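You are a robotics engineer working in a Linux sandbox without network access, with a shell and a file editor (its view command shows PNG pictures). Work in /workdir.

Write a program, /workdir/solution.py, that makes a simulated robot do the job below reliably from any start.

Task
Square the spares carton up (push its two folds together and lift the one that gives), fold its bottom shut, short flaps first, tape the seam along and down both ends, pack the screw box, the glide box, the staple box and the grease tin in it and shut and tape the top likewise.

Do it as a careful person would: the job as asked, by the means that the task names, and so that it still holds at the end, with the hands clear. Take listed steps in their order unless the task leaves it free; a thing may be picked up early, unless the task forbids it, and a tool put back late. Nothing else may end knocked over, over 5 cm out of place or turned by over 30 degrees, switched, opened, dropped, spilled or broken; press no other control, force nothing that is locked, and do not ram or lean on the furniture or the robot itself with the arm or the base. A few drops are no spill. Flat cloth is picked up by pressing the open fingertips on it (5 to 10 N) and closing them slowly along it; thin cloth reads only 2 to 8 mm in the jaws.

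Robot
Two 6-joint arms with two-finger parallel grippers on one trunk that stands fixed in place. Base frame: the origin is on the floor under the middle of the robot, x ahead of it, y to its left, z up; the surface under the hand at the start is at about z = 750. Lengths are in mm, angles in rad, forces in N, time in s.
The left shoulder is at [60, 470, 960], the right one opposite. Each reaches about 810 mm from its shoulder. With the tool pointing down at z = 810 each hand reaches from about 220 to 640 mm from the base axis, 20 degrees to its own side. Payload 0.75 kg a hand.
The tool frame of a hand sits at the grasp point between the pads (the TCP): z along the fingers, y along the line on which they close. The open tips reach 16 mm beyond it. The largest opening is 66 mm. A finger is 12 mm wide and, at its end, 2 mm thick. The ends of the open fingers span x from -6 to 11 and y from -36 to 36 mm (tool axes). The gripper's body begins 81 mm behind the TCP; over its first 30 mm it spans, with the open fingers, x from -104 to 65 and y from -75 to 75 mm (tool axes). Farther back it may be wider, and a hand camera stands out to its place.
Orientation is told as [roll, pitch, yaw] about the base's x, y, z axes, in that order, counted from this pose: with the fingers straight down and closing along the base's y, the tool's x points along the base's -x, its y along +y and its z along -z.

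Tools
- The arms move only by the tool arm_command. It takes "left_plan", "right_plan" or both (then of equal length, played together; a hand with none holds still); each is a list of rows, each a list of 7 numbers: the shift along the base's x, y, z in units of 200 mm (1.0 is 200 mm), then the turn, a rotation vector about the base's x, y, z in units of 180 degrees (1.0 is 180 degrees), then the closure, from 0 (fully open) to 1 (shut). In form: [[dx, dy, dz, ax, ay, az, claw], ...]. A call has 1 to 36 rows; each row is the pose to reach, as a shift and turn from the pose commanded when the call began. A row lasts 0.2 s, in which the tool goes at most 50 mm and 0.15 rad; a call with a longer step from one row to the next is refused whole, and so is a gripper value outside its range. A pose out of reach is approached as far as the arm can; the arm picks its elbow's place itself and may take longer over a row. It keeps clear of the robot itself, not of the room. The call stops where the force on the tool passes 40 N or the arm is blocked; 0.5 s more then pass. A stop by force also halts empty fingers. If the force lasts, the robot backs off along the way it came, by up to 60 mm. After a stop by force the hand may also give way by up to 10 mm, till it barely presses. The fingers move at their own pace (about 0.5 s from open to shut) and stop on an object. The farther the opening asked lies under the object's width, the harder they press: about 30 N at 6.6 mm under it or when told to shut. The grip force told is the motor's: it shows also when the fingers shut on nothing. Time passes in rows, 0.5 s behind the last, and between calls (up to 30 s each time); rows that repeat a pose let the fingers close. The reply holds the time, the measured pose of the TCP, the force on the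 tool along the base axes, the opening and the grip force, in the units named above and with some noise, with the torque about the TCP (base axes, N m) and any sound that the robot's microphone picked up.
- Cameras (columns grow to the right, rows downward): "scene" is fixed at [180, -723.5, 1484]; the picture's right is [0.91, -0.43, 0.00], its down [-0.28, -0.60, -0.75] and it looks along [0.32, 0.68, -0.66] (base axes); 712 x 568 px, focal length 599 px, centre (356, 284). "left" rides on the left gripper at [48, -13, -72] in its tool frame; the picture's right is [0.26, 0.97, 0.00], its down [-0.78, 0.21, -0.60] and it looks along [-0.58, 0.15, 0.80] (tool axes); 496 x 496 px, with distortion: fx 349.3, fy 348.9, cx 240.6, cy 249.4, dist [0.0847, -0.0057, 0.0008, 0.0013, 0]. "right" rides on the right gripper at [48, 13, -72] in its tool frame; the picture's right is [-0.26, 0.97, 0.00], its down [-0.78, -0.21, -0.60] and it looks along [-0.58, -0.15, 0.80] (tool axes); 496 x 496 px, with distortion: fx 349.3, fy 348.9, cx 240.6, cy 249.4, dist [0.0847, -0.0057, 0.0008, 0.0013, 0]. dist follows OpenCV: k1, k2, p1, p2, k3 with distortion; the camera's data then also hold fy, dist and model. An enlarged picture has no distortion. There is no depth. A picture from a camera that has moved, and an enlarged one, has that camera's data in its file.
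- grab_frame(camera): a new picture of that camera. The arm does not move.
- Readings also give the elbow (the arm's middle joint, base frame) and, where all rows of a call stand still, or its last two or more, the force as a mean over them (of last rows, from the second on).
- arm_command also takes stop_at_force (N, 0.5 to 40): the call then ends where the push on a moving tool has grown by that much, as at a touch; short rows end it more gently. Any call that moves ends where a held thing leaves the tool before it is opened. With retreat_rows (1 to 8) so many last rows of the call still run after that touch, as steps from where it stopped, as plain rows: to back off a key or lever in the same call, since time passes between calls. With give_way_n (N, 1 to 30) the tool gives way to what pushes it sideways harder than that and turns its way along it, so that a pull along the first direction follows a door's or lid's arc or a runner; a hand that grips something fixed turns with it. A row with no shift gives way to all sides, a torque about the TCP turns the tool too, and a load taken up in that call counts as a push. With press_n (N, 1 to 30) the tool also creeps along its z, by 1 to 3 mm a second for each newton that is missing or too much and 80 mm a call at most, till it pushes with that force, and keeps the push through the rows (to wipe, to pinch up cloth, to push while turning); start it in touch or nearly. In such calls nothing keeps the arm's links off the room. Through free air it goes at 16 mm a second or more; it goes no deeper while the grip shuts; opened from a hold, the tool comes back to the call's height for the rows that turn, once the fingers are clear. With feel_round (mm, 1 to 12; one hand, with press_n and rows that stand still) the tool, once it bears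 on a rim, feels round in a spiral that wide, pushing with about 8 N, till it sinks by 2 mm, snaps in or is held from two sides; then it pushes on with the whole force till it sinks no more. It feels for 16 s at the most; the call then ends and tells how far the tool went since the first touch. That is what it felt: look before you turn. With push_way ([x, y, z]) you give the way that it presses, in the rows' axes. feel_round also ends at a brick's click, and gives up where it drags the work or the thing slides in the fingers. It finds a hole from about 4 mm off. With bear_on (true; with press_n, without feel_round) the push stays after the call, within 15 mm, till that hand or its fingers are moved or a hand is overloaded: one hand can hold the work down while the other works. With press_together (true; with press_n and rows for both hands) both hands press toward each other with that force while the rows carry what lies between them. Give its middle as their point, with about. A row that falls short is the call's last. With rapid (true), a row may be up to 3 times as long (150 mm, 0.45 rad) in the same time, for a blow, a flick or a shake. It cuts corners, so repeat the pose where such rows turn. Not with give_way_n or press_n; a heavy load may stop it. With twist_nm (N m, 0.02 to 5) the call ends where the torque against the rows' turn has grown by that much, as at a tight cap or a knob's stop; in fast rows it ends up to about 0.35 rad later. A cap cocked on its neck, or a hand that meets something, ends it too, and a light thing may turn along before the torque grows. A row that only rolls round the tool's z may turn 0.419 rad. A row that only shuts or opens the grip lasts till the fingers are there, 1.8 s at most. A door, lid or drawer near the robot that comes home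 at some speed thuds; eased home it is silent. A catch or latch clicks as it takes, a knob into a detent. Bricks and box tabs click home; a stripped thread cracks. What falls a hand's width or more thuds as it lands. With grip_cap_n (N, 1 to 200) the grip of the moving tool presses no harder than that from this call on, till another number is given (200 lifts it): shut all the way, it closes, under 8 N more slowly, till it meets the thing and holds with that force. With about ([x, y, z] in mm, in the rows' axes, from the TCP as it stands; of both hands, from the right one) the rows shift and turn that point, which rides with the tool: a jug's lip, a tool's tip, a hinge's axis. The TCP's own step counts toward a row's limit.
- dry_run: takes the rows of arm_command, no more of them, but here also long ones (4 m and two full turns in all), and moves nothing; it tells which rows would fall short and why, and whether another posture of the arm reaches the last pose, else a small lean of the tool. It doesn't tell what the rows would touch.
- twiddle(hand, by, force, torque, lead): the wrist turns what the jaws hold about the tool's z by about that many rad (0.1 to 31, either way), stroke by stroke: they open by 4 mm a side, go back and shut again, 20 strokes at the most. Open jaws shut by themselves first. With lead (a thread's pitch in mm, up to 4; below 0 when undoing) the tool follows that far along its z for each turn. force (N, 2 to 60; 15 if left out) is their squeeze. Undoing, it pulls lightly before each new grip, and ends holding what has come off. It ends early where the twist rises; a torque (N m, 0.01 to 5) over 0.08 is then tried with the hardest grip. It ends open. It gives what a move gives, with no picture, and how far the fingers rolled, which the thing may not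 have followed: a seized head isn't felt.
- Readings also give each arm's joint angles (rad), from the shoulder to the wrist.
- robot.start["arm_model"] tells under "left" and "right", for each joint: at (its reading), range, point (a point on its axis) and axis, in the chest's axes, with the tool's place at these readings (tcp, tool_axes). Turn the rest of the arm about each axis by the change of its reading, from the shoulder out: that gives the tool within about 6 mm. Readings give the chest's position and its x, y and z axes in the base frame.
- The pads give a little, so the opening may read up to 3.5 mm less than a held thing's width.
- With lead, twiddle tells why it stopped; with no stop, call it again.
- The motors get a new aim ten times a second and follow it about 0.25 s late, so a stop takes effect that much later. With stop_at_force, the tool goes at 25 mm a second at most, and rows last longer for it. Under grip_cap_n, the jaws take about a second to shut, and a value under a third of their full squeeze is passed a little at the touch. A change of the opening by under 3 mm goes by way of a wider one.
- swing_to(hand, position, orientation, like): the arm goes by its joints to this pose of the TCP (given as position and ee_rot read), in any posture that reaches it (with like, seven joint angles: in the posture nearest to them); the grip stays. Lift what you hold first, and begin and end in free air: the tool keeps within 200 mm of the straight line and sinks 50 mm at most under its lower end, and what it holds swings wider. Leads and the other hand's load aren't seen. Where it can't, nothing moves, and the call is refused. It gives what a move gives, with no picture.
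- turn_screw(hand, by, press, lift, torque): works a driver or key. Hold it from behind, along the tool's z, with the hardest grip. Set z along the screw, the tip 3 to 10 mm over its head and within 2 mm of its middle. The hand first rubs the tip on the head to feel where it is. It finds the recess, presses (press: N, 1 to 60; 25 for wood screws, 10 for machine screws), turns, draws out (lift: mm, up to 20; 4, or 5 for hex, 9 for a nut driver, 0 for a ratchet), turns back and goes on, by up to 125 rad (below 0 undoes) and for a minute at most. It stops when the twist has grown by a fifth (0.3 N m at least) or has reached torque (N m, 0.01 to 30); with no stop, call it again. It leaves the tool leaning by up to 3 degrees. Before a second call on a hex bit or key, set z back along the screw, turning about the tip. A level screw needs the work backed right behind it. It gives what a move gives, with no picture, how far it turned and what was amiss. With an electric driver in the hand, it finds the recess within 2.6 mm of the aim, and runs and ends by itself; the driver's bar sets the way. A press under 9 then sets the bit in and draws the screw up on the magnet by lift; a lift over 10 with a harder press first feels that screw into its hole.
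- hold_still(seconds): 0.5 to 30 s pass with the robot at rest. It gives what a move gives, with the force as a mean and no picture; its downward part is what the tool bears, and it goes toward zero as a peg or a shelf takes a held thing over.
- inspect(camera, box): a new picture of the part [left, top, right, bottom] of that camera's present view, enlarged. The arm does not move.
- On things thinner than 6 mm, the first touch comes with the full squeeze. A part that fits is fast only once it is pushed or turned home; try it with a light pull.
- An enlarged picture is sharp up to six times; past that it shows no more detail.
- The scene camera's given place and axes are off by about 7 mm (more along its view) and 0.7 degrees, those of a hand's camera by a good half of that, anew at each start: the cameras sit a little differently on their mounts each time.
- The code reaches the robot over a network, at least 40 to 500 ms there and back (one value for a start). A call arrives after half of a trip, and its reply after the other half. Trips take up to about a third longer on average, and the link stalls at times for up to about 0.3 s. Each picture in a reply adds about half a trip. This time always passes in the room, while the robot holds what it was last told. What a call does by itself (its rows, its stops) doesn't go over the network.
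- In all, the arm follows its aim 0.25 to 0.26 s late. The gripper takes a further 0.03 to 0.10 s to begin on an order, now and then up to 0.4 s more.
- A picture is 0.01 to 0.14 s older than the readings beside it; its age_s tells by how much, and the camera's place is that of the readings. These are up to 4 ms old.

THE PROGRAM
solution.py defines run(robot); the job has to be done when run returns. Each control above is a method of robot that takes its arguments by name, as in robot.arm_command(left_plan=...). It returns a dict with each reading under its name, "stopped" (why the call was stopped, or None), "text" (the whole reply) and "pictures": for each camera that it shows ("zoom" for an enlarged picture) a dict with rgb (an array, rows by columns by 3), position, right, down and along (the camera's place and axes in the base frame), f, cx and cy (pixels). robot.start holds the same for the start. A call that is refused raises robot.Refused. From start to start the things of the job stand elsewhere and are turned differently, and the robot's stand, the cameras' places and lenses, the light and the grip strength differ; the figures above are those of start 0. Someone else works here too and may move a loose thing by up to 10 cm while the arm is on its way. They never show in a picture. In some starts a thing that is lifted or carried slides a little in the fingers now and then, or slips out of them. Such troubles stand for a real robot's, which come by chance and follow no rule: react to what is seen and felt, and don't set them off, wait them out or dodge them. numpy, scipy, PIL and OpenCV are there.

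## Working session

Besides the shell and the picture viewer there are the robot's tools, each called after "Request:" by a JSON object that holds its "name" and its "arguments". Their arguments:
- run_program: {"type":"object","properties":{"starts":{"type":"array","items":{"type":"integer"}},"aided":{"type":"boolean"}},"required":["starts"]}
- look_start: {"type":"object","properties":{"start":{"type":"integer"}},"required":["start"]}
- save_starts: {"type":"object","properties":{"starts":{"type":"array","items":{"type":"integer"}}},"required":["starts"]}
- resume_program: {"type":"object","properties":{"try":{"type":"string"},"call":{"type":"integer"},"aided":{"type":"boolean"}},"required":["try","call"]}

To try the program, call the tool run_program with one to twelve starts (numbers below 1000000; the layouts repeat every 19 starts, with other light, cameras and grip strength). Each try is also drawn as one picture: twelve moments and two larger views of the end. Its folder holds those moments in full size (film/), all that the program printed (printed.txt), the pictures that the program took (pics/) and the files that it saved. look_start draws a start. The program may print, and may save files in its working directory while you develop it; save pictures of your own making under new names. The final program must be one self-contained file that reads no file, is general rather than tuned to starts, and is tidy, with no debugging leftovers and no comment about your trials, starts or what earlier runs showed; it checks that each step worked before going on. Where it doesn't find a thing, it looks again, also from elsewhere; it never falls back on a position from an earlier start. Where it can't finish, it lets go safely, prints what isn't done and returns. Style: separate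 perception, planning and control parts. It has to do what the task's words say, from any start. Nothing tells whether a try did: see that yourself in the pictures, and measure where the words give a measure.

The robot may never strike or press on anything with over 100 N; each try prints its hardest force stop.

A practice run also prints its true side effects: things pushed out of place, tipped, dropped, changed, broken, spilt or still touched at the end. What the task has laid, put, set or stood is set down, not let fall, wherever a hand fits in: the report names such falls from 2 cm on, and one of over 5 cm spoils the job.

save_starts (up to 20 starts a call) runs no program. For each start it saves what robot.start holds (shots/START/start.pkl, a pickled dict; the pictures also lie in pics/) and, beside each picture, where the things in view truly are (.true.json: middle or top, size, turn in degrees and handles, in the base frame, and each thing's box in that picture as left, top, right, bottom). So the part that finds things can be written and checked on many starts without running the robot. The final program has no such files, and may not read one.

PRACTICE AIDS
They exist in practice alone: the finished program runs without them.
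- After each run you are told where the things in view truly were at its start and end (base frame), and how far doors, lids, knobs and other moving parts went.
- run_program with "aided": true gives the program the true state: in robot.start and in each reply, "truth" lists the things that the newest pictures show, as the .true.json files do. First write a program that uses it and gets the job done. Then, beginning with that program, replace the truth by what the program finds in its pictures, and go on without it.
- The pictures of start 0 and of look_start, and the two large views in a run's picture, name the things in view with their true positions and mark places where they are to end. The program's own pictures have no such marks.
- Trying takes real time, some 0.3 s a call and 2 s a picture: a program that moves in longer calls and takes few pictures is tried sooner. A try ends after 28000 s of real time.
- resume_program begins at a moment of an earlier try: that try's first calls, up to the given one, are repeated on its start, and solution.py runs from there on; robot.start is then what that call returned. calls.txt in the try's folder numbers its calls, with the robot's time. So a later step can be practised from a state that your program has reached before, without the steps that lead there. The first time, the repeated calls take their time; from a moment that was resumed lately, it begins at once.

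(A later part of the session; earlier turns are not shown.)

View /workdir/runs/113_start182/film.png

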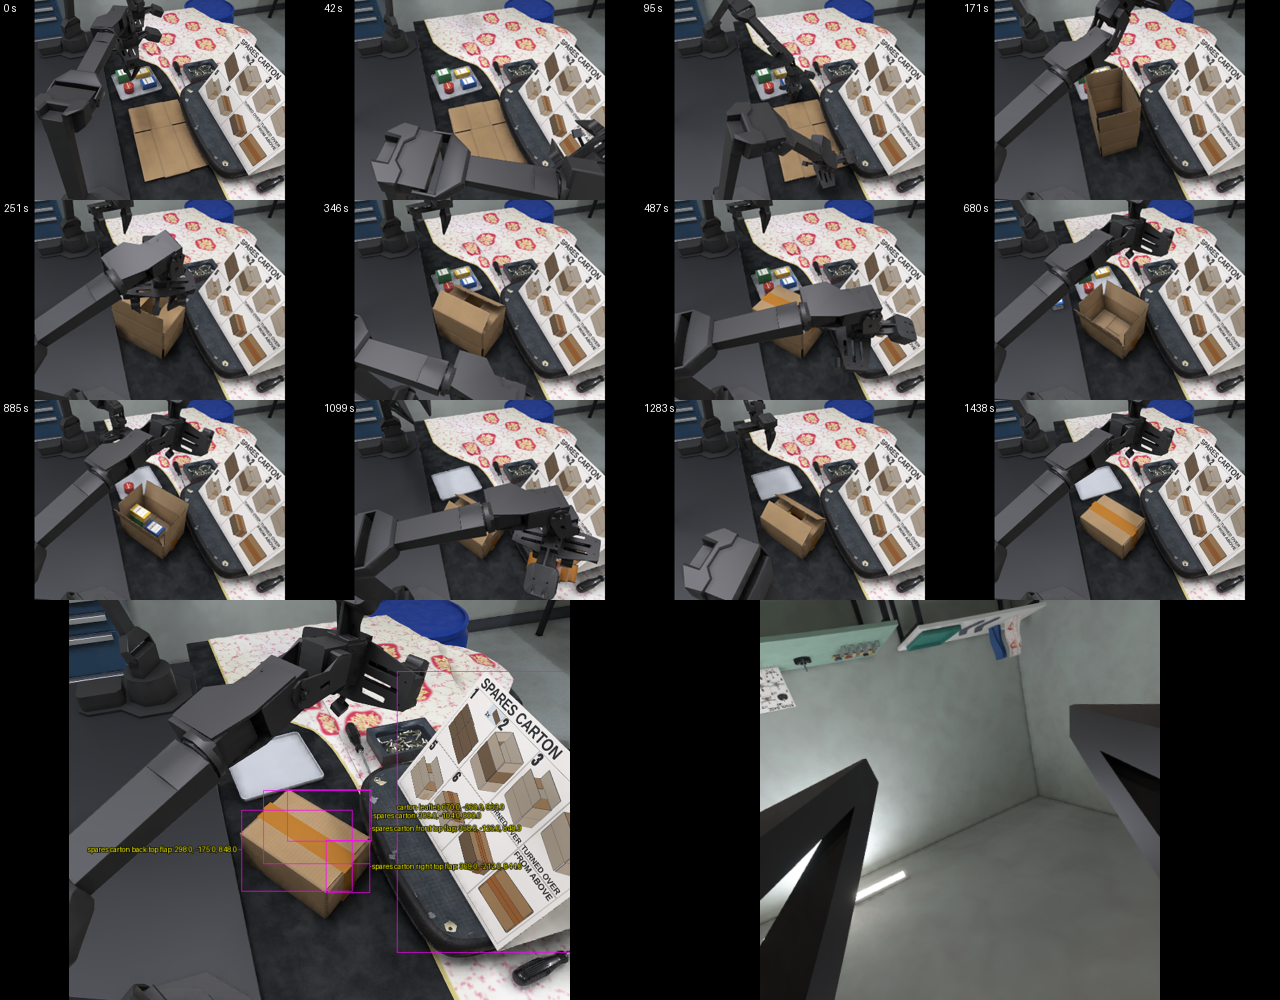

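```bash
cd /workdir; ls -t an dev | head -60; for f in b.sh l.sh s.sh t.sh v.sh; do echo "== $f"; cat $f; done
```

```text
an:
tips.py
final.py
picks.py
plans.py
g1.py
disc.py
itemfit.py
inside.py
gunfit.py
roll3.py
roll2.py
seat.py
moved.py
truth.py
tapes.py
calls.py
e_070_start34.pkl
e_070_start33.pkl
e_070_start29.pkl
e_070_start31.pkl
e_070_start27.pkl
e_070_start28.pkl
e_070_start23.pkl
e_070_start24.pkl
e_070_start20.pkl
e_070_start21.pkl
model.py
c_051_start7.pkl
c_056_start0.pkl
c_052_start17.pkl
c_057_start6.pkl
c_057_start3.pkl
c_070_start33.pkl
c_070_start34.pkl
c_070_start29.pkl
c_070_start31.pkl
c_070_start28.pkl
c_070_start27.pkl
c_070_start24.pkl
c_070_start23.pkl
c_070_start21.pkl
c_070_start20.pkl
cache.py
roll.py
stiff.py
lay.py
fric2.py
fric.py
design.py
cal2.py
fit.py
049_start5.pkl
ba.py
049_start16.pkl

dev:
sweep.py
probe.py
slid.py
== b.sh
#!/bin/bash
cd /workdir; cat src/*.py dev/dbg.py "$@" > solution.py; python3 -m py_compile solution.py
== l.sh
#!/bin/bash
# l.sh [lines] : logs of the last run, all starts
cd /workdir; n=$(ls runs | tail -1 | cut -d_ -f1); for d in runs/${n}_*; do echo "== $d $(tail -1 $d/calls.txt | cut -c1-30)"; grep -v '^CAL' $d/log.txt | tail -n ${1:-999} | cut -c1-${W:-170}; tail -n 4 $d/printed.txt | cut -c1-200; done; date
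== s.sh
#!/bin/bash
# s.sh [run] : short story of each start
cd /workdir; n=${1:-$(ls runs | tail -1 | cut -d_ -f1)}; for d in runs/${n}_*; do echo "=== $d"; python3 - $d <<'P'
import sys,re
L=open(sys.argv[1]+'/log.txt').read().split('\n'); out=[]
for i,l in enumerate(L):
    if l.startswith('=='):
        m=re.match(r'== (.*) (\d) t=(\d+) c=(\d+)',l); w=m[1].split(); out.append('\n '+w[0]+' '+w[-2][:3]+w[-1][:3]+('' if m[2]=='0' else '#'+m[2])+' c'+m[4])
    elif 'see carton' in l:
        m=re.search(r'\[(.*)\] m=(\S+).*true (\S+) yaw (\S+) (.*) t=',l)
        if m and not out[-1].startswith('\n pack'): out.append(' [%s m%s | %s]'%(m[1],m[2][1:],' '.join(x for x in m[5].split() if not x.endswith('90') and x[:2] in ('ft','bt','fb','bb'))))
    elif 'TROUBLE' in l or 'NOTHING' in l or 'Error' in l: out.append('\n   '+l.strip()[:230])
    elif 'heard' in l and not re.fullmatch(r'(rip|snap|[ ,;]|\(.*?\))*',l.split('heard:')[1]): out.append(' ~'+l.strip()[2:40])
    elif 'cover' in l or 'hold [' in l: out.append(' '+l.strip().split(' t=')[0])
    elif 'set_down' in l: out[-1]+=' '+l.split()[2]
print(''.join(out).replace('\n pack',' pack'))
P
done; date
== t.sh
#!/bin/bash
cd /workdir; ./s.sh $1 | sed 's/\[[-0-9]*,[-0-9]*,7[45][0-9],/[/g' | python3 -c "
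import sys,re
for l in sys.stdin:
    l=l.rstrip()
    if re.search('===|TROUBLE|NOTHING|#|~|Error|UTC',l): print(l[:300])
    elif 'pack gl' in l: print('   ',re.sub(r'pack \S+ c\d+','|',l[l.index('pack gl'):]))
    elif 'cover' in l: print('   ',re.search(r'hold \[.*?\] \[.*?\]',l)[0] if 'hold' in l else '',l[l.index('cover'):][:30])
"
== v.sh
#!/bin/bash
# v.sh cols height [glob] : log and sheet of the last run
cd /workdir; d=${D:-$(ls -d runs/* | tail -1)}; echo $d; cat $d/log.txt | cut -c1-${W:-330}; tail -n 8 $d/printed.txt | cut -c1-300
rm -f view/a.png; f=$(ls $d/${3:-v*}.jpg 2>/dev/null); [ -n "$f" ] && python3 sheet.py ${1:-4} ${2:-380} $f; date
```

```bash
cd /workdir && cat src/j_job.py
```

```text
# ======================================================================================
# The job
# ======================================================================================

class Job:
    """Each step is tried until a fresh look shows it done."""

    TRIES = 6

    def __init__(self, robot):
        self.arms = Arms(robot)
        self.eyes, self.troubles = Eyes(self.arms), (Trouble, robot.Refused, np.linalg.LinAlgError)
        self.carton = self.bench = self.gun = self.gun_home = self.held = None
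        self.hoped, self.items, self.packed, self.cover, self.strips = [], {}, [], 0, 0

    def steps(self):
        """For each step: its name, what it takes, and what shows that it is done."""
        placed = (self.place, lambda: self.bench.is_work_place(self.carton.pose))
        folded = (self.in_place(self.fold), lambda: self.carton.flaps[2:].min() > 33)
        taped = (self.in_place(self.tape), lambda: self.cover > (0.9 if self.strips < 2 else 0.5))
        put_back = ('put the tape gun back', self.put_gun_back, self.gun_is_back)
        return [('find the things', self.take_stock, lambda: self.gun and len(self.items) == len(ITEMS)),
                ('square the carton up', self.square_up, lambda: 74 < self.carton.corner < 104),
                ('stand it bottom up', self.roll, lambda: not self.carton.lying),
                ('place it for folding', *placed),
                ('fold the bottom shut', *folded),
                ('tape the bottom', *taped),
                put_back,
                ('lay it on its side', self.roll, lambda: self.carton.lying),
                ('stand it upright', self.roll, lambda: not self.carton.lying),
                ('place it for packing', *placed),
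                ('open its flaps wide', self.in_place(self.splay), lambda: self.carton.flaps[2:].max() < -11),
                *((f'pack the {name}', self.in_place(functools.partial(self.pack, name)), lambda name=name: name in self.packed) for name in STACKS),
                ('fold the top shut', *folded),
                ('tape the top', *taped),
                put_back]

    def in_place(self, work):
        """This work, unless the carton has first to be brought back to where the hands can do it."""
        return lambda count: (work if self.bench.is_work_place(self.carton.pose, 1.6) else self.place)(count)

    def run(self):
        steps = self.steps()
        while steps and self.attempt(*steps[0]):
            steps.pop(0)
        self.let_go()
        print('Not done: ' + ', '.join(step[0] for step in steps) if steps else 'The carton is packed, shut and taped.')

    def attempt(self, name, work, is_done):
        fresh = True
        for count in itertools.count():
            try:
                if not fresh:
                    self.see_carton()
                done = is_done()
                if done or count >= self.TRIES:
                    return done
                work(count)
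                self.see_carton()
                fresh = True
            except self.troubles as trouble:
                print(f'Trouble on try {count + 1} to {name}: {trouble}')
                self.let_go()
                fresh = self.carton is None
                if count >= self.TRIES:
                    return False

    @property
    def height(self):
        """Where the free air begins."""
        return max([STAND_TOP + 60] + [carton.top + 25 for carton in [self.carton, *self.hoped] if carton])

    def obstacles(self, but=None):
        return [*self.bench.behind, self.gun, *(item for name, item in self.items.items() if name != but and name not in self.packed)]

    def let_go(self):
        """Sets down what is held, and draws the hands back."""
        arms = self.arms
        for count in range(5):
            try:
                empty = [side for side in SIDES if not arms.holds(side)]
                backs = [arms.pose(side) @ Pose(-25 * (side in empty) * Z) + (0, -20, 20)[count % 3] * X for side in SIDES]
                arms.move(*([within_reach(side, back + rise * Z, 590) for rise in (8, 30)] for side, back in zip(SIDES, backs)),
                          claw=dict.fromkeys(empty, 0), step=15, grip_cap_n=200)
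                for side in set(SIDES) - set(empty):
                    if self.held:
                        self.leave_on_stand(side, *self.held)
                    else:
                        self.lay_gun_down()
                return arms.park(self.height, *SIDES)
            except self.troubles as trouble:
                print(f'Trouble in letting go: {trouble}')

    def see_carton(self):
        self.carton = self.eyes.find([*self.hoped, self.carton], self.height, 430, 52, left=0, right=50)
        self.hoped = []
        self.cover = min(tape_cover(self.carton, self.eyes.pictures)) if self.carton.flaps.min() > 80 else 0

    def seek(self, shape):
        """Yields the thing wherever a look about the table shows it."""
        for side in SIDES:
            self.arms.park(self.height, OTHER[side])
            yield from self.eyes.look_about([shape], self.height, side, self.bench.places(side), []).values()

    def locate(self, see_at, guesses, shape):
        """Looks at one guess after the other, and at last all over the table."""
        for guess in itertools.chain(guesses, self.seek(shape)):
            with contextlib.suppress(Unseen):
                return see_at(guess)
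        raise Unseen(f'the {shape.name} was not found')

    def see_item(self, name):
        return self.locate(self.see_item_at, [self.items[name], in_carton(name, self.carton.pose), on_stand(name, 'right')], on_table(name))

    def see_item_at(self, guess):
        """Looks with the hand that is to take it, while the other one keeps out of its way."""
        side, inside = hand_for(guess, self.carton.pose), is_inside(guess, self.carton.pose)
        self.arms.park(self.height, OTHER[side])
        self.items[guess.name] = self.eyes.find([guess] + inside * [guess.lowered_to(CARTON_FLOOR)], self.height, 270, 68, **{side: 0})
        return self.items[guess.name]

    def take_stock(self, count):
        """Calibrates the arms, and finds the carton, the items and the gun."""
        arms, eyes = self.arms, self.eyes
        for side in SIDES:
            arms.swing(side, SURVEY[0])
        pictures = eyes.survey(self.height - 20, 0.06 * count * (-1) ** count)
        flat = discover(Carton(0, 0, -90, True, False, 2), pictures)
        if not flat or arms.calibration.doubt > 4:
            raise Trouble('the flat carton was not found')
        for _ in range(2):
            arms.calibration.anchor(flat, pictures)
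            flat = refine(flat.opened(2), pictures)
        self.carton, self.bench = flat, Bench(flat.opened(90).pose)
        for side, shapes in (('left', [on_table(name) for name in ITEMS]), ('right', [Gun(0, 0, TABLE, 0, 0)])):
            found = eyes.look_about(shapes, self.height, side, self.bench.places(side), [] if count % 2 else pictures)
            self.gun = found.pop(Gun.name, self.gun)
            self.items.update(found)

    def square_up(self, count):
        folds, corner = Folds(self.carton, self.bench.free_x, self.obstacles()), self.carton.corner
        self.hoped = [self.carton.opened(angle) for angle in (85, 65, 45, 20)]
        if corner < 12:
            hands = meet_folds(self.arms, STAND_TOP + 40, folds, (0, -1.2, 1.2)[count % 3])
            self.hoped = [self.carton.opened(90).moved(folds.goal).opened(angle) for angle in (85, 65, 45, 20, 2)]
            lift_fold(self.arms, folds, *hands)
        else:
            meet_corners(self.arms, self.height, folds, corner)
        overbend(self.arms, folds, 30 if corner < 12 else min(corner, 74))

    def roll(self, _):
        rolled = self.carton.rolled()
        way = Carrying(self.carton, self.bench.resting_places(rolled.pose.p[2]), self.obstacles(), self.bench.rolling)
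        height, self.hoped = self.height, [rolled.moved(way.goal), self.carton.moved(way.goal)]
        carry(self.arms, height, way)

    def place(self, _):
        goal = self.bench.work_place(self.carton.pose.p[2])
        self.hoped = [self.carton.moved(goal)]
        if self.carton.lower_shut or self.carton.flaps[:2].min() > 70:
            slide(self.arms, self.height, self.carton.pose, goal)
        else:
            carry(self.arms, self.height, Carrying(self.carton, [goal], self.obstacles()))

    def splay(self, count):
        self.hoped = [self.carton.with_flaps(0, 0, -19, -19)]
        splay_long_flaps(self.arms, self.height, self.carton, 40 + 4 * count)

    def fold(self, _):
        """The long flaps follow only once the short ones are seen to be in."""
        packed, long = bool(self.packed), self.carton.flaps[2:]
        shorts_first, self.strips, self.gun_home = long.max() < 15, 0, None
        if shorts_first:
            height, self.hoped = self.height, [self.carton.with_flaps(90, 90, *long)]
            fold_short_flaps(self.arms, height, self.carton.pose, packed)
            self.carton = self.eyes.find(self.hoped, height, 430, 52, **({'right': 30} if packed else {'left': 0, 'right': 30}))
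            if min(short_flap_angle(self.carton, side, self.eyes.pictures) for side in SIDES[packed:]) < 74:
                raise Trouble('a short flap has not stayed in')
        self.hoped = [self.carton.with_flaps(70 if packed else 88, 88, 47, 47)]
        fold_long_flaps(self.arms, self.height, self.carton, packed and shorts_first)

    def see_gun(self):
        self.gun = self.locate(lambda guess: self.eyes.find([guess], self.height, 360, 66, right=0), [self.gun], self.gun)
        return gun_to_take(self.gun.frame, self.arms.calibration)

    def fetch_gun(self):
        self.arms.travel(self.height, right=on_gun(self.see_gun()) + 55 * Z, hold=1)
        frame = gun_to_take(self.eyes.confirm(self.gun, 'right').frame, self.arms.calibration)
        self.held, self.gun_home = None, self.gun_home or frame
        take_gun(self.arms, frame)

    def lay_gun_down(self):
        """It may have slid in the fingers, so the way down goes by how it is seen to hang."""
        self.arms.travel(self.height, right=self.gun_home @ gun_grip(UPRIGHT) + vec(70, 0, 330), hold=1)
        hold = self.eyes.hold_on_gun(self.height) or GUN_HOLD
        self.arms.park(self.height, 'left')
        put_gun(self.arms, self.gun_home, hold)

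    def gun_is_back(self):
        middles = [frame @ Pose(GUN_POINTS.mean(0)) for frame in (self.see_gun(), self.gun_home)]
        return np.all(np.less(middles[0].gap(middles[1]), (30, 0.25)))

    def put_gun_back(self, _):
        self.fetch_gun()
        self.lay_gun_down()

    def tape(self, _):
        arms, eyes = self.arms, self.eyes
        self.fetch_gun()
        strip = Strip(self.carton.pose, GUN_HOLD)
        arms.travel(self.height, right=strip.hand(*strip.ABOVE), hold=1)
        strip.hold = eyes.hold_on_gun(self.height)
        if not strip.hold or not is_firm(strip.hold):
            raise Trouble('the tape gun does not sit in the hand as it should')
        self.carton = eyes.find([self.carton], self.height, 400, 52, left=0)
        if self.carton.pose.gap(strip.box)[0] > 8:
            raise Trouble('the carton has been moved')
        arms.travel(self.height, right=strip.hand(*strip.NEAR[0]))
        self.hoped = [self.carton.with_flaps(90, 90, 90, 90)]
        lay_strip(arms, self.height, strip)
        self.strips += 1
        arms.move(arms.pose('left') + 100 * Z, arms.pose('right') + 130 * Z)
        arms.move(arms.command('left') + vec(-30, 130, 70), strip.hand(*strip.ABOVE), claw={'left': 0})
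        self.lay_gun_down()

    def take(self, side, item, hold):
        self.arms.park(self.height, OTHER[side])
        self.arms.travel(self.height, **{side: item.pose @ hold + 45 * Z}, hold=1)
        item = self.eyes.confirm(item, side)
        self.held = item.name, hold
        take_item(self.arms, side, item, hold)

    def leave_on_stand(self, side, name, hold):
        hand = on_stand(name, side).pose @ hold
        self.arms.travel(self.height, **{side: hand + 50 * Z})
        self.items[name] = on_stand(name, 'right')
        set_down(self.arms, side, hand, hand + 30 * Z)
        release(self.arms, side, hand + 60 * Z, hand + vec(100, -250 * END[side], 160))

    def pack(self, name, count):
        """The left hand brings the item to the stand between the arms, and the right one from there into the carton."""
        box = self.carton.pose
        item, goal, slack = self.see_item(name), in_carton(name, box), 1 + count / 4
        if hand_for(item, box) == 'left':
            self.take('left', *pick(item, [self.carton.bulk, *self.obstacles(but=name)]))
            self.leave_on_stand('left', *self.held)
            item = self.see_item(name)
        if hand_for(item, box) == 'right' and not is_at(item, goal, slack):
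            self.stow(item.turned_toward(box.yaw if is_inside(item, box) else -90), goal)
        if is_at(self.items[name], goal, slack):
            self.packed.append(name)

    def stow(self, item, goal):
        arms, (slant, room, straight) = self.arms, STACKS[item.name][2:]
        hold = item_grip(item, slant)
        self.take('right', item, hold)
        hand = goal.pose @ hold
        beside = hand + room * goal.pose.R[:, 0]
        above = lifted(beside, self.height, arms.load['right'])
        arms.travel(self.height, right=above)
        self.items[item.name] = goal
        if set_down(arms, 'right', hand, above.toward(beside, 0.4), beside + (straight + 21) * Z, hand + straight * Z) > 14:
            raise Trouble(f'the {item.name} has caught on something')
        release(arms, 'right', hand + 30 * Z, above)
        self.items[item.name] = self.eyes.confirm(goal, 'right')


def run(robot):
    Job(robot).run()
```

```bash
cd /workdir && cat src/i_moves.py
```

```text
# ======================================================================================
# Control: the moves. Height is that of the free air, and box is the standing carton's pose.
# ======================================================================================

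def meet_folds(arms, height, folds, higher):
    """Feels for the table beside the folds, and sets the fingertips at their hinges. Gives the commands in the carton's frame."""
    arms.travel(height, folds.left(folds.LEFT - 14, 60), folds.right(folds.RIGHT + 14, 60), claw={'left': 1, 'right': 0})
    arms.move(folds.left(folds.LEFT - 14, 20), folds.right(folds.RIGHT + 14, 20), step=20)
    arms.touch_down(18, left=folds.left(folds.LEFT - 14, 7.5), right=folds.right(folds.RIGHT + 14, 6.7))
    folds.floor = {'left': (arms.pose('left') @ folds.left_tip)[2] - TABLE - 1.5, 'right': (arms.pose('right') @ folds.RIGHT_TIP)[2] - TABLE - 0.7}
    arms.move(folds.left(folds.LEFT - 14, 12), folds.right(folds.RIGHT + 14, 20), step=10)
    if max(folds.floor.values()) > 4.5:
        raise Trouble('a finger has come down on something other than the table')
    arms.track(folds.left(folds.LEFT - 7, 2.8), folds.right(folds.RIGHT + 7, 9 + higher), again=4, tol=0.9, gain=0.7, step=5)
    arms.move(arms.command('left') + 7 * folds.along, arms.command('right') - 7 * folds.along, step=3)
    return [folds.flat.inv() @ arms.command(side) for side in SIDES]


def lift_fold(arms, folds, left, right):
    """Pushes the folds together, slides the carton clear of what stands behind it, and lifts the right fold."""
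    push = 15.0
    arms.together([folds.pinching(left, right, force) for force in np.linspace(0, 9, 5)], step=8, hold=1)
    arms.together([folds.pinching(left, right, 9, 0, folds.flat.toward(folds.goal, share) + rise * Z)
                   for share, rise in ((0.1, 2), (0.4, 3), (0.7, 3), (1, 2), (1, 0))], step=7)
    folds.flat = folds.goal
    arms.together([folds.pinching(left, right, force) for force in (11, 13, push)], step=8, hold=2)
    flat = folds.span(arms.pose('left'), arms.pose('right'))
    if flat[0] > folds.RIGHT - folds.LEFT - 12:
        arms.together([folds.pinching(left, right, push, rise) for rise in (3, 6, 9, 12, 16, 22, 30, 38, 46, 54, 62)], step=9, hold=1)
        change = folds.span(arms.pose('left'), arms.pose('right')) - flat
        if change[2] > 52 and -8 < change[0] + WIDTH - math.sqrt(max(WIDTH ** 2 - (change[2] + 5) ** 2, 0)) < 4.5:
            return
        arms.together([folds.pinching(left, right, push, rise) for rise in (30, 8)], step=9)
    arms.together([folds.pinching(left, right, force) for force in (push / 2, 0)]
                  + [(folds.flat @ (left + vec(-15, 0, 5)), folds.flat @ (right + vec(15, 0, 5)))], step=9)
    raise Trouble('the fold has not given')


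def meet_corners(arms, height, folds, angle):
    """Puts the fingers back on a carton that has stayed half open."""
    left, right = folds.left(folds.LEFT, 4), folds.corner(angle, 0, rise=-4)
    arms.travel(height, left - 14 * folds.along + 25 * Z, right + 20 * folds.along + 25 * Z, claw={'left': 1, 'right': 0})
    arms.track(left - 8 * folds.along, right + 10 * folds.along, again=2, step=10)


def overbend(arms, folds, first):
    """Takes the end walls from this angle far past square, since they spring back."""
    pushes = [(angle, np.interp(angle, (28, 70), (13, 4.5))) for angle in np.r_[np.arange(first, 77, 4), 78]]
    arms.together([(pushing('left', folds.left(folds.LEFT, 3, max(0, angle - 40) / 4), push * folds.along, folds.left_tip),
                    folds.corner(angle, push)) for angle, push in pushes], step=10)
    arms.go('right', [folds.corner(78, 5, press) for press in (6, 11, 15)], step=4, hold=1)
    arms.go('left', [folds.left(folds.LEFT - 20, 40, 10), folds.left(folds.LEFT - 150, 230, 10)])
    arms.go('right', [folds.corner(angle, np.interp(angle, (90, 115), (5, 2)), np.interp(angle, (100, 125), (15, 6)))
                      for angle in range(81, 136, 3)], step=10, hold=2)
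    arms.go('right', [folds.corner(angle, 0, 0, 141 - angle) for angle in range(135, 85, -9)], step=14)


def carry(arms, height, way):
    """Clasps the carton by its end walls and sets it down elsewhere, or rolled over by a quarter."""
    start, end, force = way.start, way.end, 12.0
    arms.travel(height, *(pose + 40 * Z for pose in way.hands(start, 40)), flipped=True, claw=dict.fromkeys(SIDES, 0))
    arms.together([way.hands(start, 18)])
    arms.track(*way.hands(start, 8), again=1, step=10)
    arms.together([way.pressing(start, f) for f in np.linspace(0, force, 6)], step=8, hold=1)
    if not way.holds(start, arms.pose('left'), arms.pose('right')):
        arms.together([way.hands(start, 0), way.hands(start, 40)], step=14)
        raise Trouble('the carton is not between the hands')
    arms.together([way.pressing(pose, force) for pose in way.over()], step=24, twist=0.09)
    arms.together([way.pressing(pose, force) for pose in way.down()], step=12, hold=1)
    arms.together([way.pressing(end, f) for f in np.linspace(force, 0, 4)] + [way.hands(end, 25)], step=10)
    arms.together([[pose + 50 * Z for pose in way.hands(end, 45)]])


def slide(arms, height, box, goal):
    """Slides the standing carton by its end walls, once folded flaps keep it square."""
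    def hands(pose, gap=0, force=0, rise=0):
        return [on_end_wall(pose, side, gap, force) + rise * Z for side in SIDES]

    arms.travel(height, *hands(box, 35, rise=40), claw=dict.fromkeys(SIDES, 0))
    arms.track(*zip(hands(box, 25), hands(box, 8)), again=1, step=14)
    arms.together([hands(box, 0, force) for force in (0, 3, 6, 9)], step=8)
    arms.together([hands(box.toward(goal, share), 0, 9) for share in np.linspace(0.2, 1, 5)], step=12, hold=1)
    arms.together([hands(goal, 0, force) for force in (6, 3, 0)] + [hands(goal, 25)], step=10)
    arms.move(*hands(goal, 40, rise=50))


def splay_long_flaps(arms, height, carton, angle):
    """Bends both long flaps outward, so that the hand fits between them."""
    box, first = carton.pose, -16 - max(0, carton.flaps[2:].max())
    arms.travel(height, *(inside_long_flap(box, side, first) + 55 * Z for side in SIDES), claw=dict.fromkeys(SIDES, 1))
    arms.track(*([inside_long_flap(box, side, first) + rise * Z for rise in (35, 0)] for side in SIDES))
    arms.move(*([inside_long_flap(box, side, a, np.clip(a / 2, 0, 6)) for a in np.linspace(-8, angle, 7)] for side in SIDES), step=10, hold=1)
    arms.move(*([inside_long_flap(box, side, 20), inside_long_flap(box, side, 0) + 80 * Z] for side in SIDES), step=20)


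def fold_short_flaps(arms, height, box, packed):
    """Pushes both short flaps in and pinches them toward their walls, so that they spring back to level.

    Over the stacks there is no room for that: there the left hand stays on its flap."""
    way = [(160, 170, 32), (135, 108, 30), (100, 106, 28), (70, 92, 24), (66, 60, 18), (66, 8, 15)]
    ways = {side: [on_short_flap(box, side, *point) for point in way] for side in SIDES}
    if packed:
        ways['left'] = [holding_short_flap(box, *point) for point in way[:-1] + [(62, 50, 18)]]
    arms.travel(height, *(ways[side][0] for side in SIDES), claw=dict.fromkeys(SIDES, 0))
    arms.track(*(ways[side][1:] for side in SIDES), step=14)
    if packed:
        arms.go('left', pushing('left', holding_short_flap(box, 62, 46, 18) + arms.lead['left'][:3] * (1, 1, 0), -14 * Z, (3, 33, 16)), step=6)
    sides = SIDES[packed:]
    arms.move(**{side: on_short_flap(box, side, 102, 0, 14, 0) for side in sides}, step=8)
    for closure in (0.68, 0.68, 0):
        with contextlib.suppress(Slip):  # a flap that slides on a pad is taken for a thing that was held
            arms.move(claw=dict.fromkeys(sides, closure))
    arms.move(**{side: [on_short_flap(box, side, *point) for point in ((72, 25, 15), (72, 75, 24), (85, 150, 34))] for side in sides}, step=25)


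def fold_long_flaps(arms, height, carton, holding):
    """Bends both at once, so that the pushes cancel, and lets them spring back.

    Where the left hand is holding its short flap, the near long flap goes ahead and takes that one over."""
    box, first = carton.pose, carton.flaps[2:].min() - 14
    across, leads = box.R[:, 1], dict.fromkeys(SIDES, 0.0)

    def bend(sides, angles):
        for angle in angles:
            force = np.interp(angle - first, (10, 22, 40), (0, 5, 6.5))
            arms.move(**{side: on_long_flap(box + leads[side] * across, side, angle, force) for side in sides}, step=12)
            for side in sides:
                leads[side] += 0.7 * cos(angle) * (on_long_flap(box, side, angle) @ FINGERTIP - arms.pose(side) @ FINGERTIP) @ across

    def begin(*sides):
        outside = {side: on_long_flap(box, side, first) - END[side] * 18 * across for side in sides}
        arms.travel(height, **{side: outside[side] + 50 * Z for side in sides}, claw=dict.fromkeys(sides, 1))
        arms.track(**outside, again=1)
        bend(sides, np.arange(60, first, -7)[::-1])

    if holding:
        begin('right')
        arms.go('left', [holding_short_flap(box, 66, 70, 18), holding_short_flap(box, 85, 160, 32)], step=20)
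        begin('left')
    else:
        begin(*SIDES)
    bend(SIDES, (67, 74, 81, 88))
    arms.move(*(on_long_flap(box, side, 35) + 45 * Z for side in SIDES), step=20, hold=1)


def check_grip(arms, side, width):
    if not width - 5.5 < arms.opening(side) < width + 3:
        raise Slip(f'the {side} hand does not hold it')


def take_gun(arms, gun):
    """From above it, grips the handle lightly and lifts it about the nose, till the handle's end bears on the hand."""
    grip, *way = gun_arc(gun, GUN_HOLD, 6)
    arms.track(right=[grip + 15 * Z, grip], step=12, again=1)
    arms.grip('right', 1, hold=5, grip_cap_n=12)
    check_grip(arms, 'right', 23)
    arms.load['right'] = GUN_HOLD.inv() @ GUN_POINTS
    arms.go('right', [pose + (arms.command('right').p - grip.p) for pose in way + [way[-1] + 55 * Z]], step=15, hold=3)
    arms.grip('right', 1, hold=3, grip_cap_n=200)
    check_grip(arms, 'right', 23)


def put_gun(arms, gun, hold):
    """From above its place, sets the nose down and lowers the handle about it."""
    way = gun_arc(gun, hold)[::-1]
    if not arms.holds('right'):
        raise Slip('the tape gun has left the hand')
    arms.track(right=[within_reach('right', way[0] + rise * Z, 595) for rise in (60, 12)], step=20)
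    arms.go('right', way[0], step=6)
    arms.grip('right', 1, hold=2, grip_cap_n=12)
    arms.go('right', way[1:], step=12, hold=1)
    arms.grip('right', 0.3, hold=2, grip_cap_n=200)
    arms.go('right', arms.command('right') + 100 * Z, claw={'right': 0})


def hold_down(arms, pose, force):
    """From above, the left fingertips come down on the long flaps and bear on them."""
    arms.track(left=[pose + 60 * Z, pose + 25 * Z], step=14, free=Z)
    arms.go('left', [pushing('left', pose, -f * Z, FINGERTIP) for f in (force / 3, force)], step=12, hold=1)


def roll_along(arms, strip, *ways):
    for way in ways:
        arms.go('right', strip.hands(way), step=12)
        strip.steer(way[-1], arms.pose('right'))


def lay_strip(arms, height, strip):
    """The left hand holds the carton down while the roller pushes on an end wall: first ahead of the gun, and then beside it."""
    ahead = finger(strip.box, 'left', (25, 0, strip.TOP), 44)
    arms.travel(height, left=ahead + 85 * Z, claw={'left': 0})
    hold_down(arms, ahead, 16)
    roll_along(arms, strip, strip.NEAR[:2], strip.NEAR[1:], strip.UP[:2], strip.UP[1:], strip.OVER, strip.FIRST_HALF[:2], strip.FIRST_HALF[1:])
    beside = finger(strip.box, 'left', (62, 35, strip.TOP), 56, swing=-63)
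    arms.go('left', arms.pose('left') + 40 * Z, step=15)
    arms.travel(beside.p[2] + 20, left=beside + strip.box.R @ vec(0, 50, 60), claw={'left': 0.4})
    roll_along(arms, strip, strip.SECOND_HALF[:2], strip.SECOND_HALF[1:])
    hold_down(arms, beside, 14)
    roll_along(arms, strip, strip.ROUND[:-1], strip.ROUND[-2:], strip.DOWN[:2], strip.DOWN[1:], strip.CUT[:2], strip.CUT[1:], strip.AWAY)


def take_item(arms, side, item, hold):
    """From above it."""
    hand = item.pose @ hold
    arms.track(**{side: hand + 24 * Z}, again=1, tol=1.5, step=20)
    arms.track(**{side: hand}, step=12)
    arms.grip(side, 1, hold=2)
    check_grip(arms, side, item.size[1])
    arms.go(side, hand + 70 * Z, step=20)
    check_grip(arms, side, item.size[1])
    arms.load[side] = hold.inv() @ block(item.size)


def set_down(arms, side, hand, *approach):
    """Lets go once the load is borne. Tells how far above its place that was."""
    arms.track(**{side: [*approach, hand + 14 * Z]}, step=20, free=Z)
    try:
        arms.touch_down(12, **{side: hand + arms.lead[side][:3] + 9 * Z})
    except Trouble:
        if arms.pose(side).p[2] > hand.p[2] + 8:
            raise
    return arms.pose(side).p[2] - hand.p[2]


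def release(arms, side, *away):
    arms.grip(side, 0, hold=1)
    arms.go(side, away, step=25)
```

```bash
cd /workdir && cat an/final.py; echo ======; cat an/inside.py; echo ======; cat sheet.py; echo =====; echo ====; grep -n -i -E "stopp|passed its|left the tool" runs/113_start182/calls.txt | cut -c1-260; echo; sed -n 1,3p runs/113_start182/calls.txt | cut -c1-600
```

```text
from lib import *
from multiprocessing import Pool
S0=pickle.load(open(sorted(glob.glob('/workdir/runs/086*/start.pkl'))[0],'rb'))
def load(d):
    C=Calibration(S0); out=[]
    for f in sorted(glob.glob(d+'/pics/*.png'),key=lambda f:int(os.path.basename(f).split('_')[0])):
        n,side=os.path.basename(f)[:-4].split('_')[:2]
        if side not in SIDES or int(n)==0: continue
        p=json.load(open(f[:-3]+'json')); q=posture(side,camera_pose(p)@C.mount[side].inv())
        P=Picture({**p,'rgb':cv2.imread(f)[:,:,::-1]},side,q,66); P.call=int(n); out.append(C.place(P))
    C.fit(out[:16]); flat=discover(Carton(0,0,-90,True,False,2),out[:16])
    for _ in range(2): C.anchor(flat,out[:16]); flat=refine(flat.opened(2),out[:16])
    for P in out: C.place(P)
    return out,Bench(flat.opened(90).pose)
def ortho(c,p,o,u,v,nu,nv):
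    g=o+np.arange(nu)[None,:,None]*u+np.arange(nv)[:,None,None]*v
    px=p.project(c.pose@g).astype(np.float32); return cv2.remap(p.rgb,px[...,0],px[...,1],cv2.INTER_CUBIC)
def one(d):
    P,B=load(d); sides=''.join(p.side[0] for p in P); ims=[]; txt=[]
    for i in range(22,len(P)-1):
        if sides[i-5:i+2]=='llllllr' and P[i-2].call-P[i-3].call>25:
            Q=P[i:i+2]; w=B.work_place(800); c=recognise([Carton(*w.p[:2],-50,False,b,90,(90,)*4) for b in (False,True)],Q)
            if c is None: txt.append('none'); continue
            im=np.hstack([ortho(c,Q[0],vec(-113.5,-80,-55),Y,Z,160,110).transpose(1,0,2)[::-1],ortho(c,Q[0],vec(-125,80,51.5),X,-Y,250,160),ortho(c,Q[1],vec(113.5,80,55),-Z,-Y,110,160)])
            im=np.ascontiguousarray(im[20:140]); im[60,::6]=0; cv2.putText(im,d.split('start')[1]+('top' if c.lower_shut else 'bot'),(115,14),0,.45,(0,0,255),1); ims.append(im); txt.append(str(np.round(tape_cover(c,Q),2)))
    return d,ims,txt
if __name__=='__main__':
    ds=[d for r in sys.argv[1:] for d in sorted(glob.glob(f'/workdir/runs/{r}*'))]
    ims=[]
    for d,i,t in Pool(4).map(one,ds): print(d[14:],t); ims+=i
    grid(ims,2,180 if len(ims)<14 else 140)
======
from lib import *
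ims=[]
for d in [d for r in sys.argv[1:] for d in sorted(glob.glob(f'/workdir/runs/{r}*'))]:
    F=sorted(glob.glob(d+'/pics/*.png'),key=lambda f:int(os.path.basename(f).split('_')[0])); s=''.join(os.path.basename(f).split('_')[1][0] for f in F)
    i=s.rfind('lrrlrrrlll'); i=i if i>0 else s.rfind('lrrlr')
    a=cv2.imread(F[i])[::-1,::-1,::-1].copy(); b=cv2.imread(sorted(glob.glob(d+'/film/*.png'))[-1])[:,:,::-1]
    cv2.putText(a,d.split('start')[1],(10,40),0,1.2,(255,255,0),3); ims+=[a,b[60:,100:612]]
grid(ims,6,250)
======
import sys
from PIL import Image, ImageDraw
def sheet(files,out,cols=3,h=500):
    ims=[Image.open(f).convert('RGB') for f in files]
    ims=[i.resize((int(i.width*h/i.height),h),Image.LANCZOS) for i in ims]
    rows=[ims[i:i+cols] for i in range(0,len(ims),cols)]
    W=max(sum(i.width for i in r) for r in rows)
    S=Image.new('RGB',(W,h*len(rows)))
    k=0
    for j,r in enumerate(rows):
        x=0
        for i in r:
            S.paste(i,(x,j*h)); ImageDraw.Draw(S).text((x+3,j*h+3),files[k].split('/')[-1],fill=(0,255,0)); x+=i.width;k+=1
    S.save(out)
if __name__=='__main__':
    sheet(sys.argv[3:],'/workdir/view/a.png',int(sys.argv[1]),int(sys.argv[2]))
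=====
====

1 2.4 s swing_to
2 4.7 s swing_to
3 6.2 s arm_command
```

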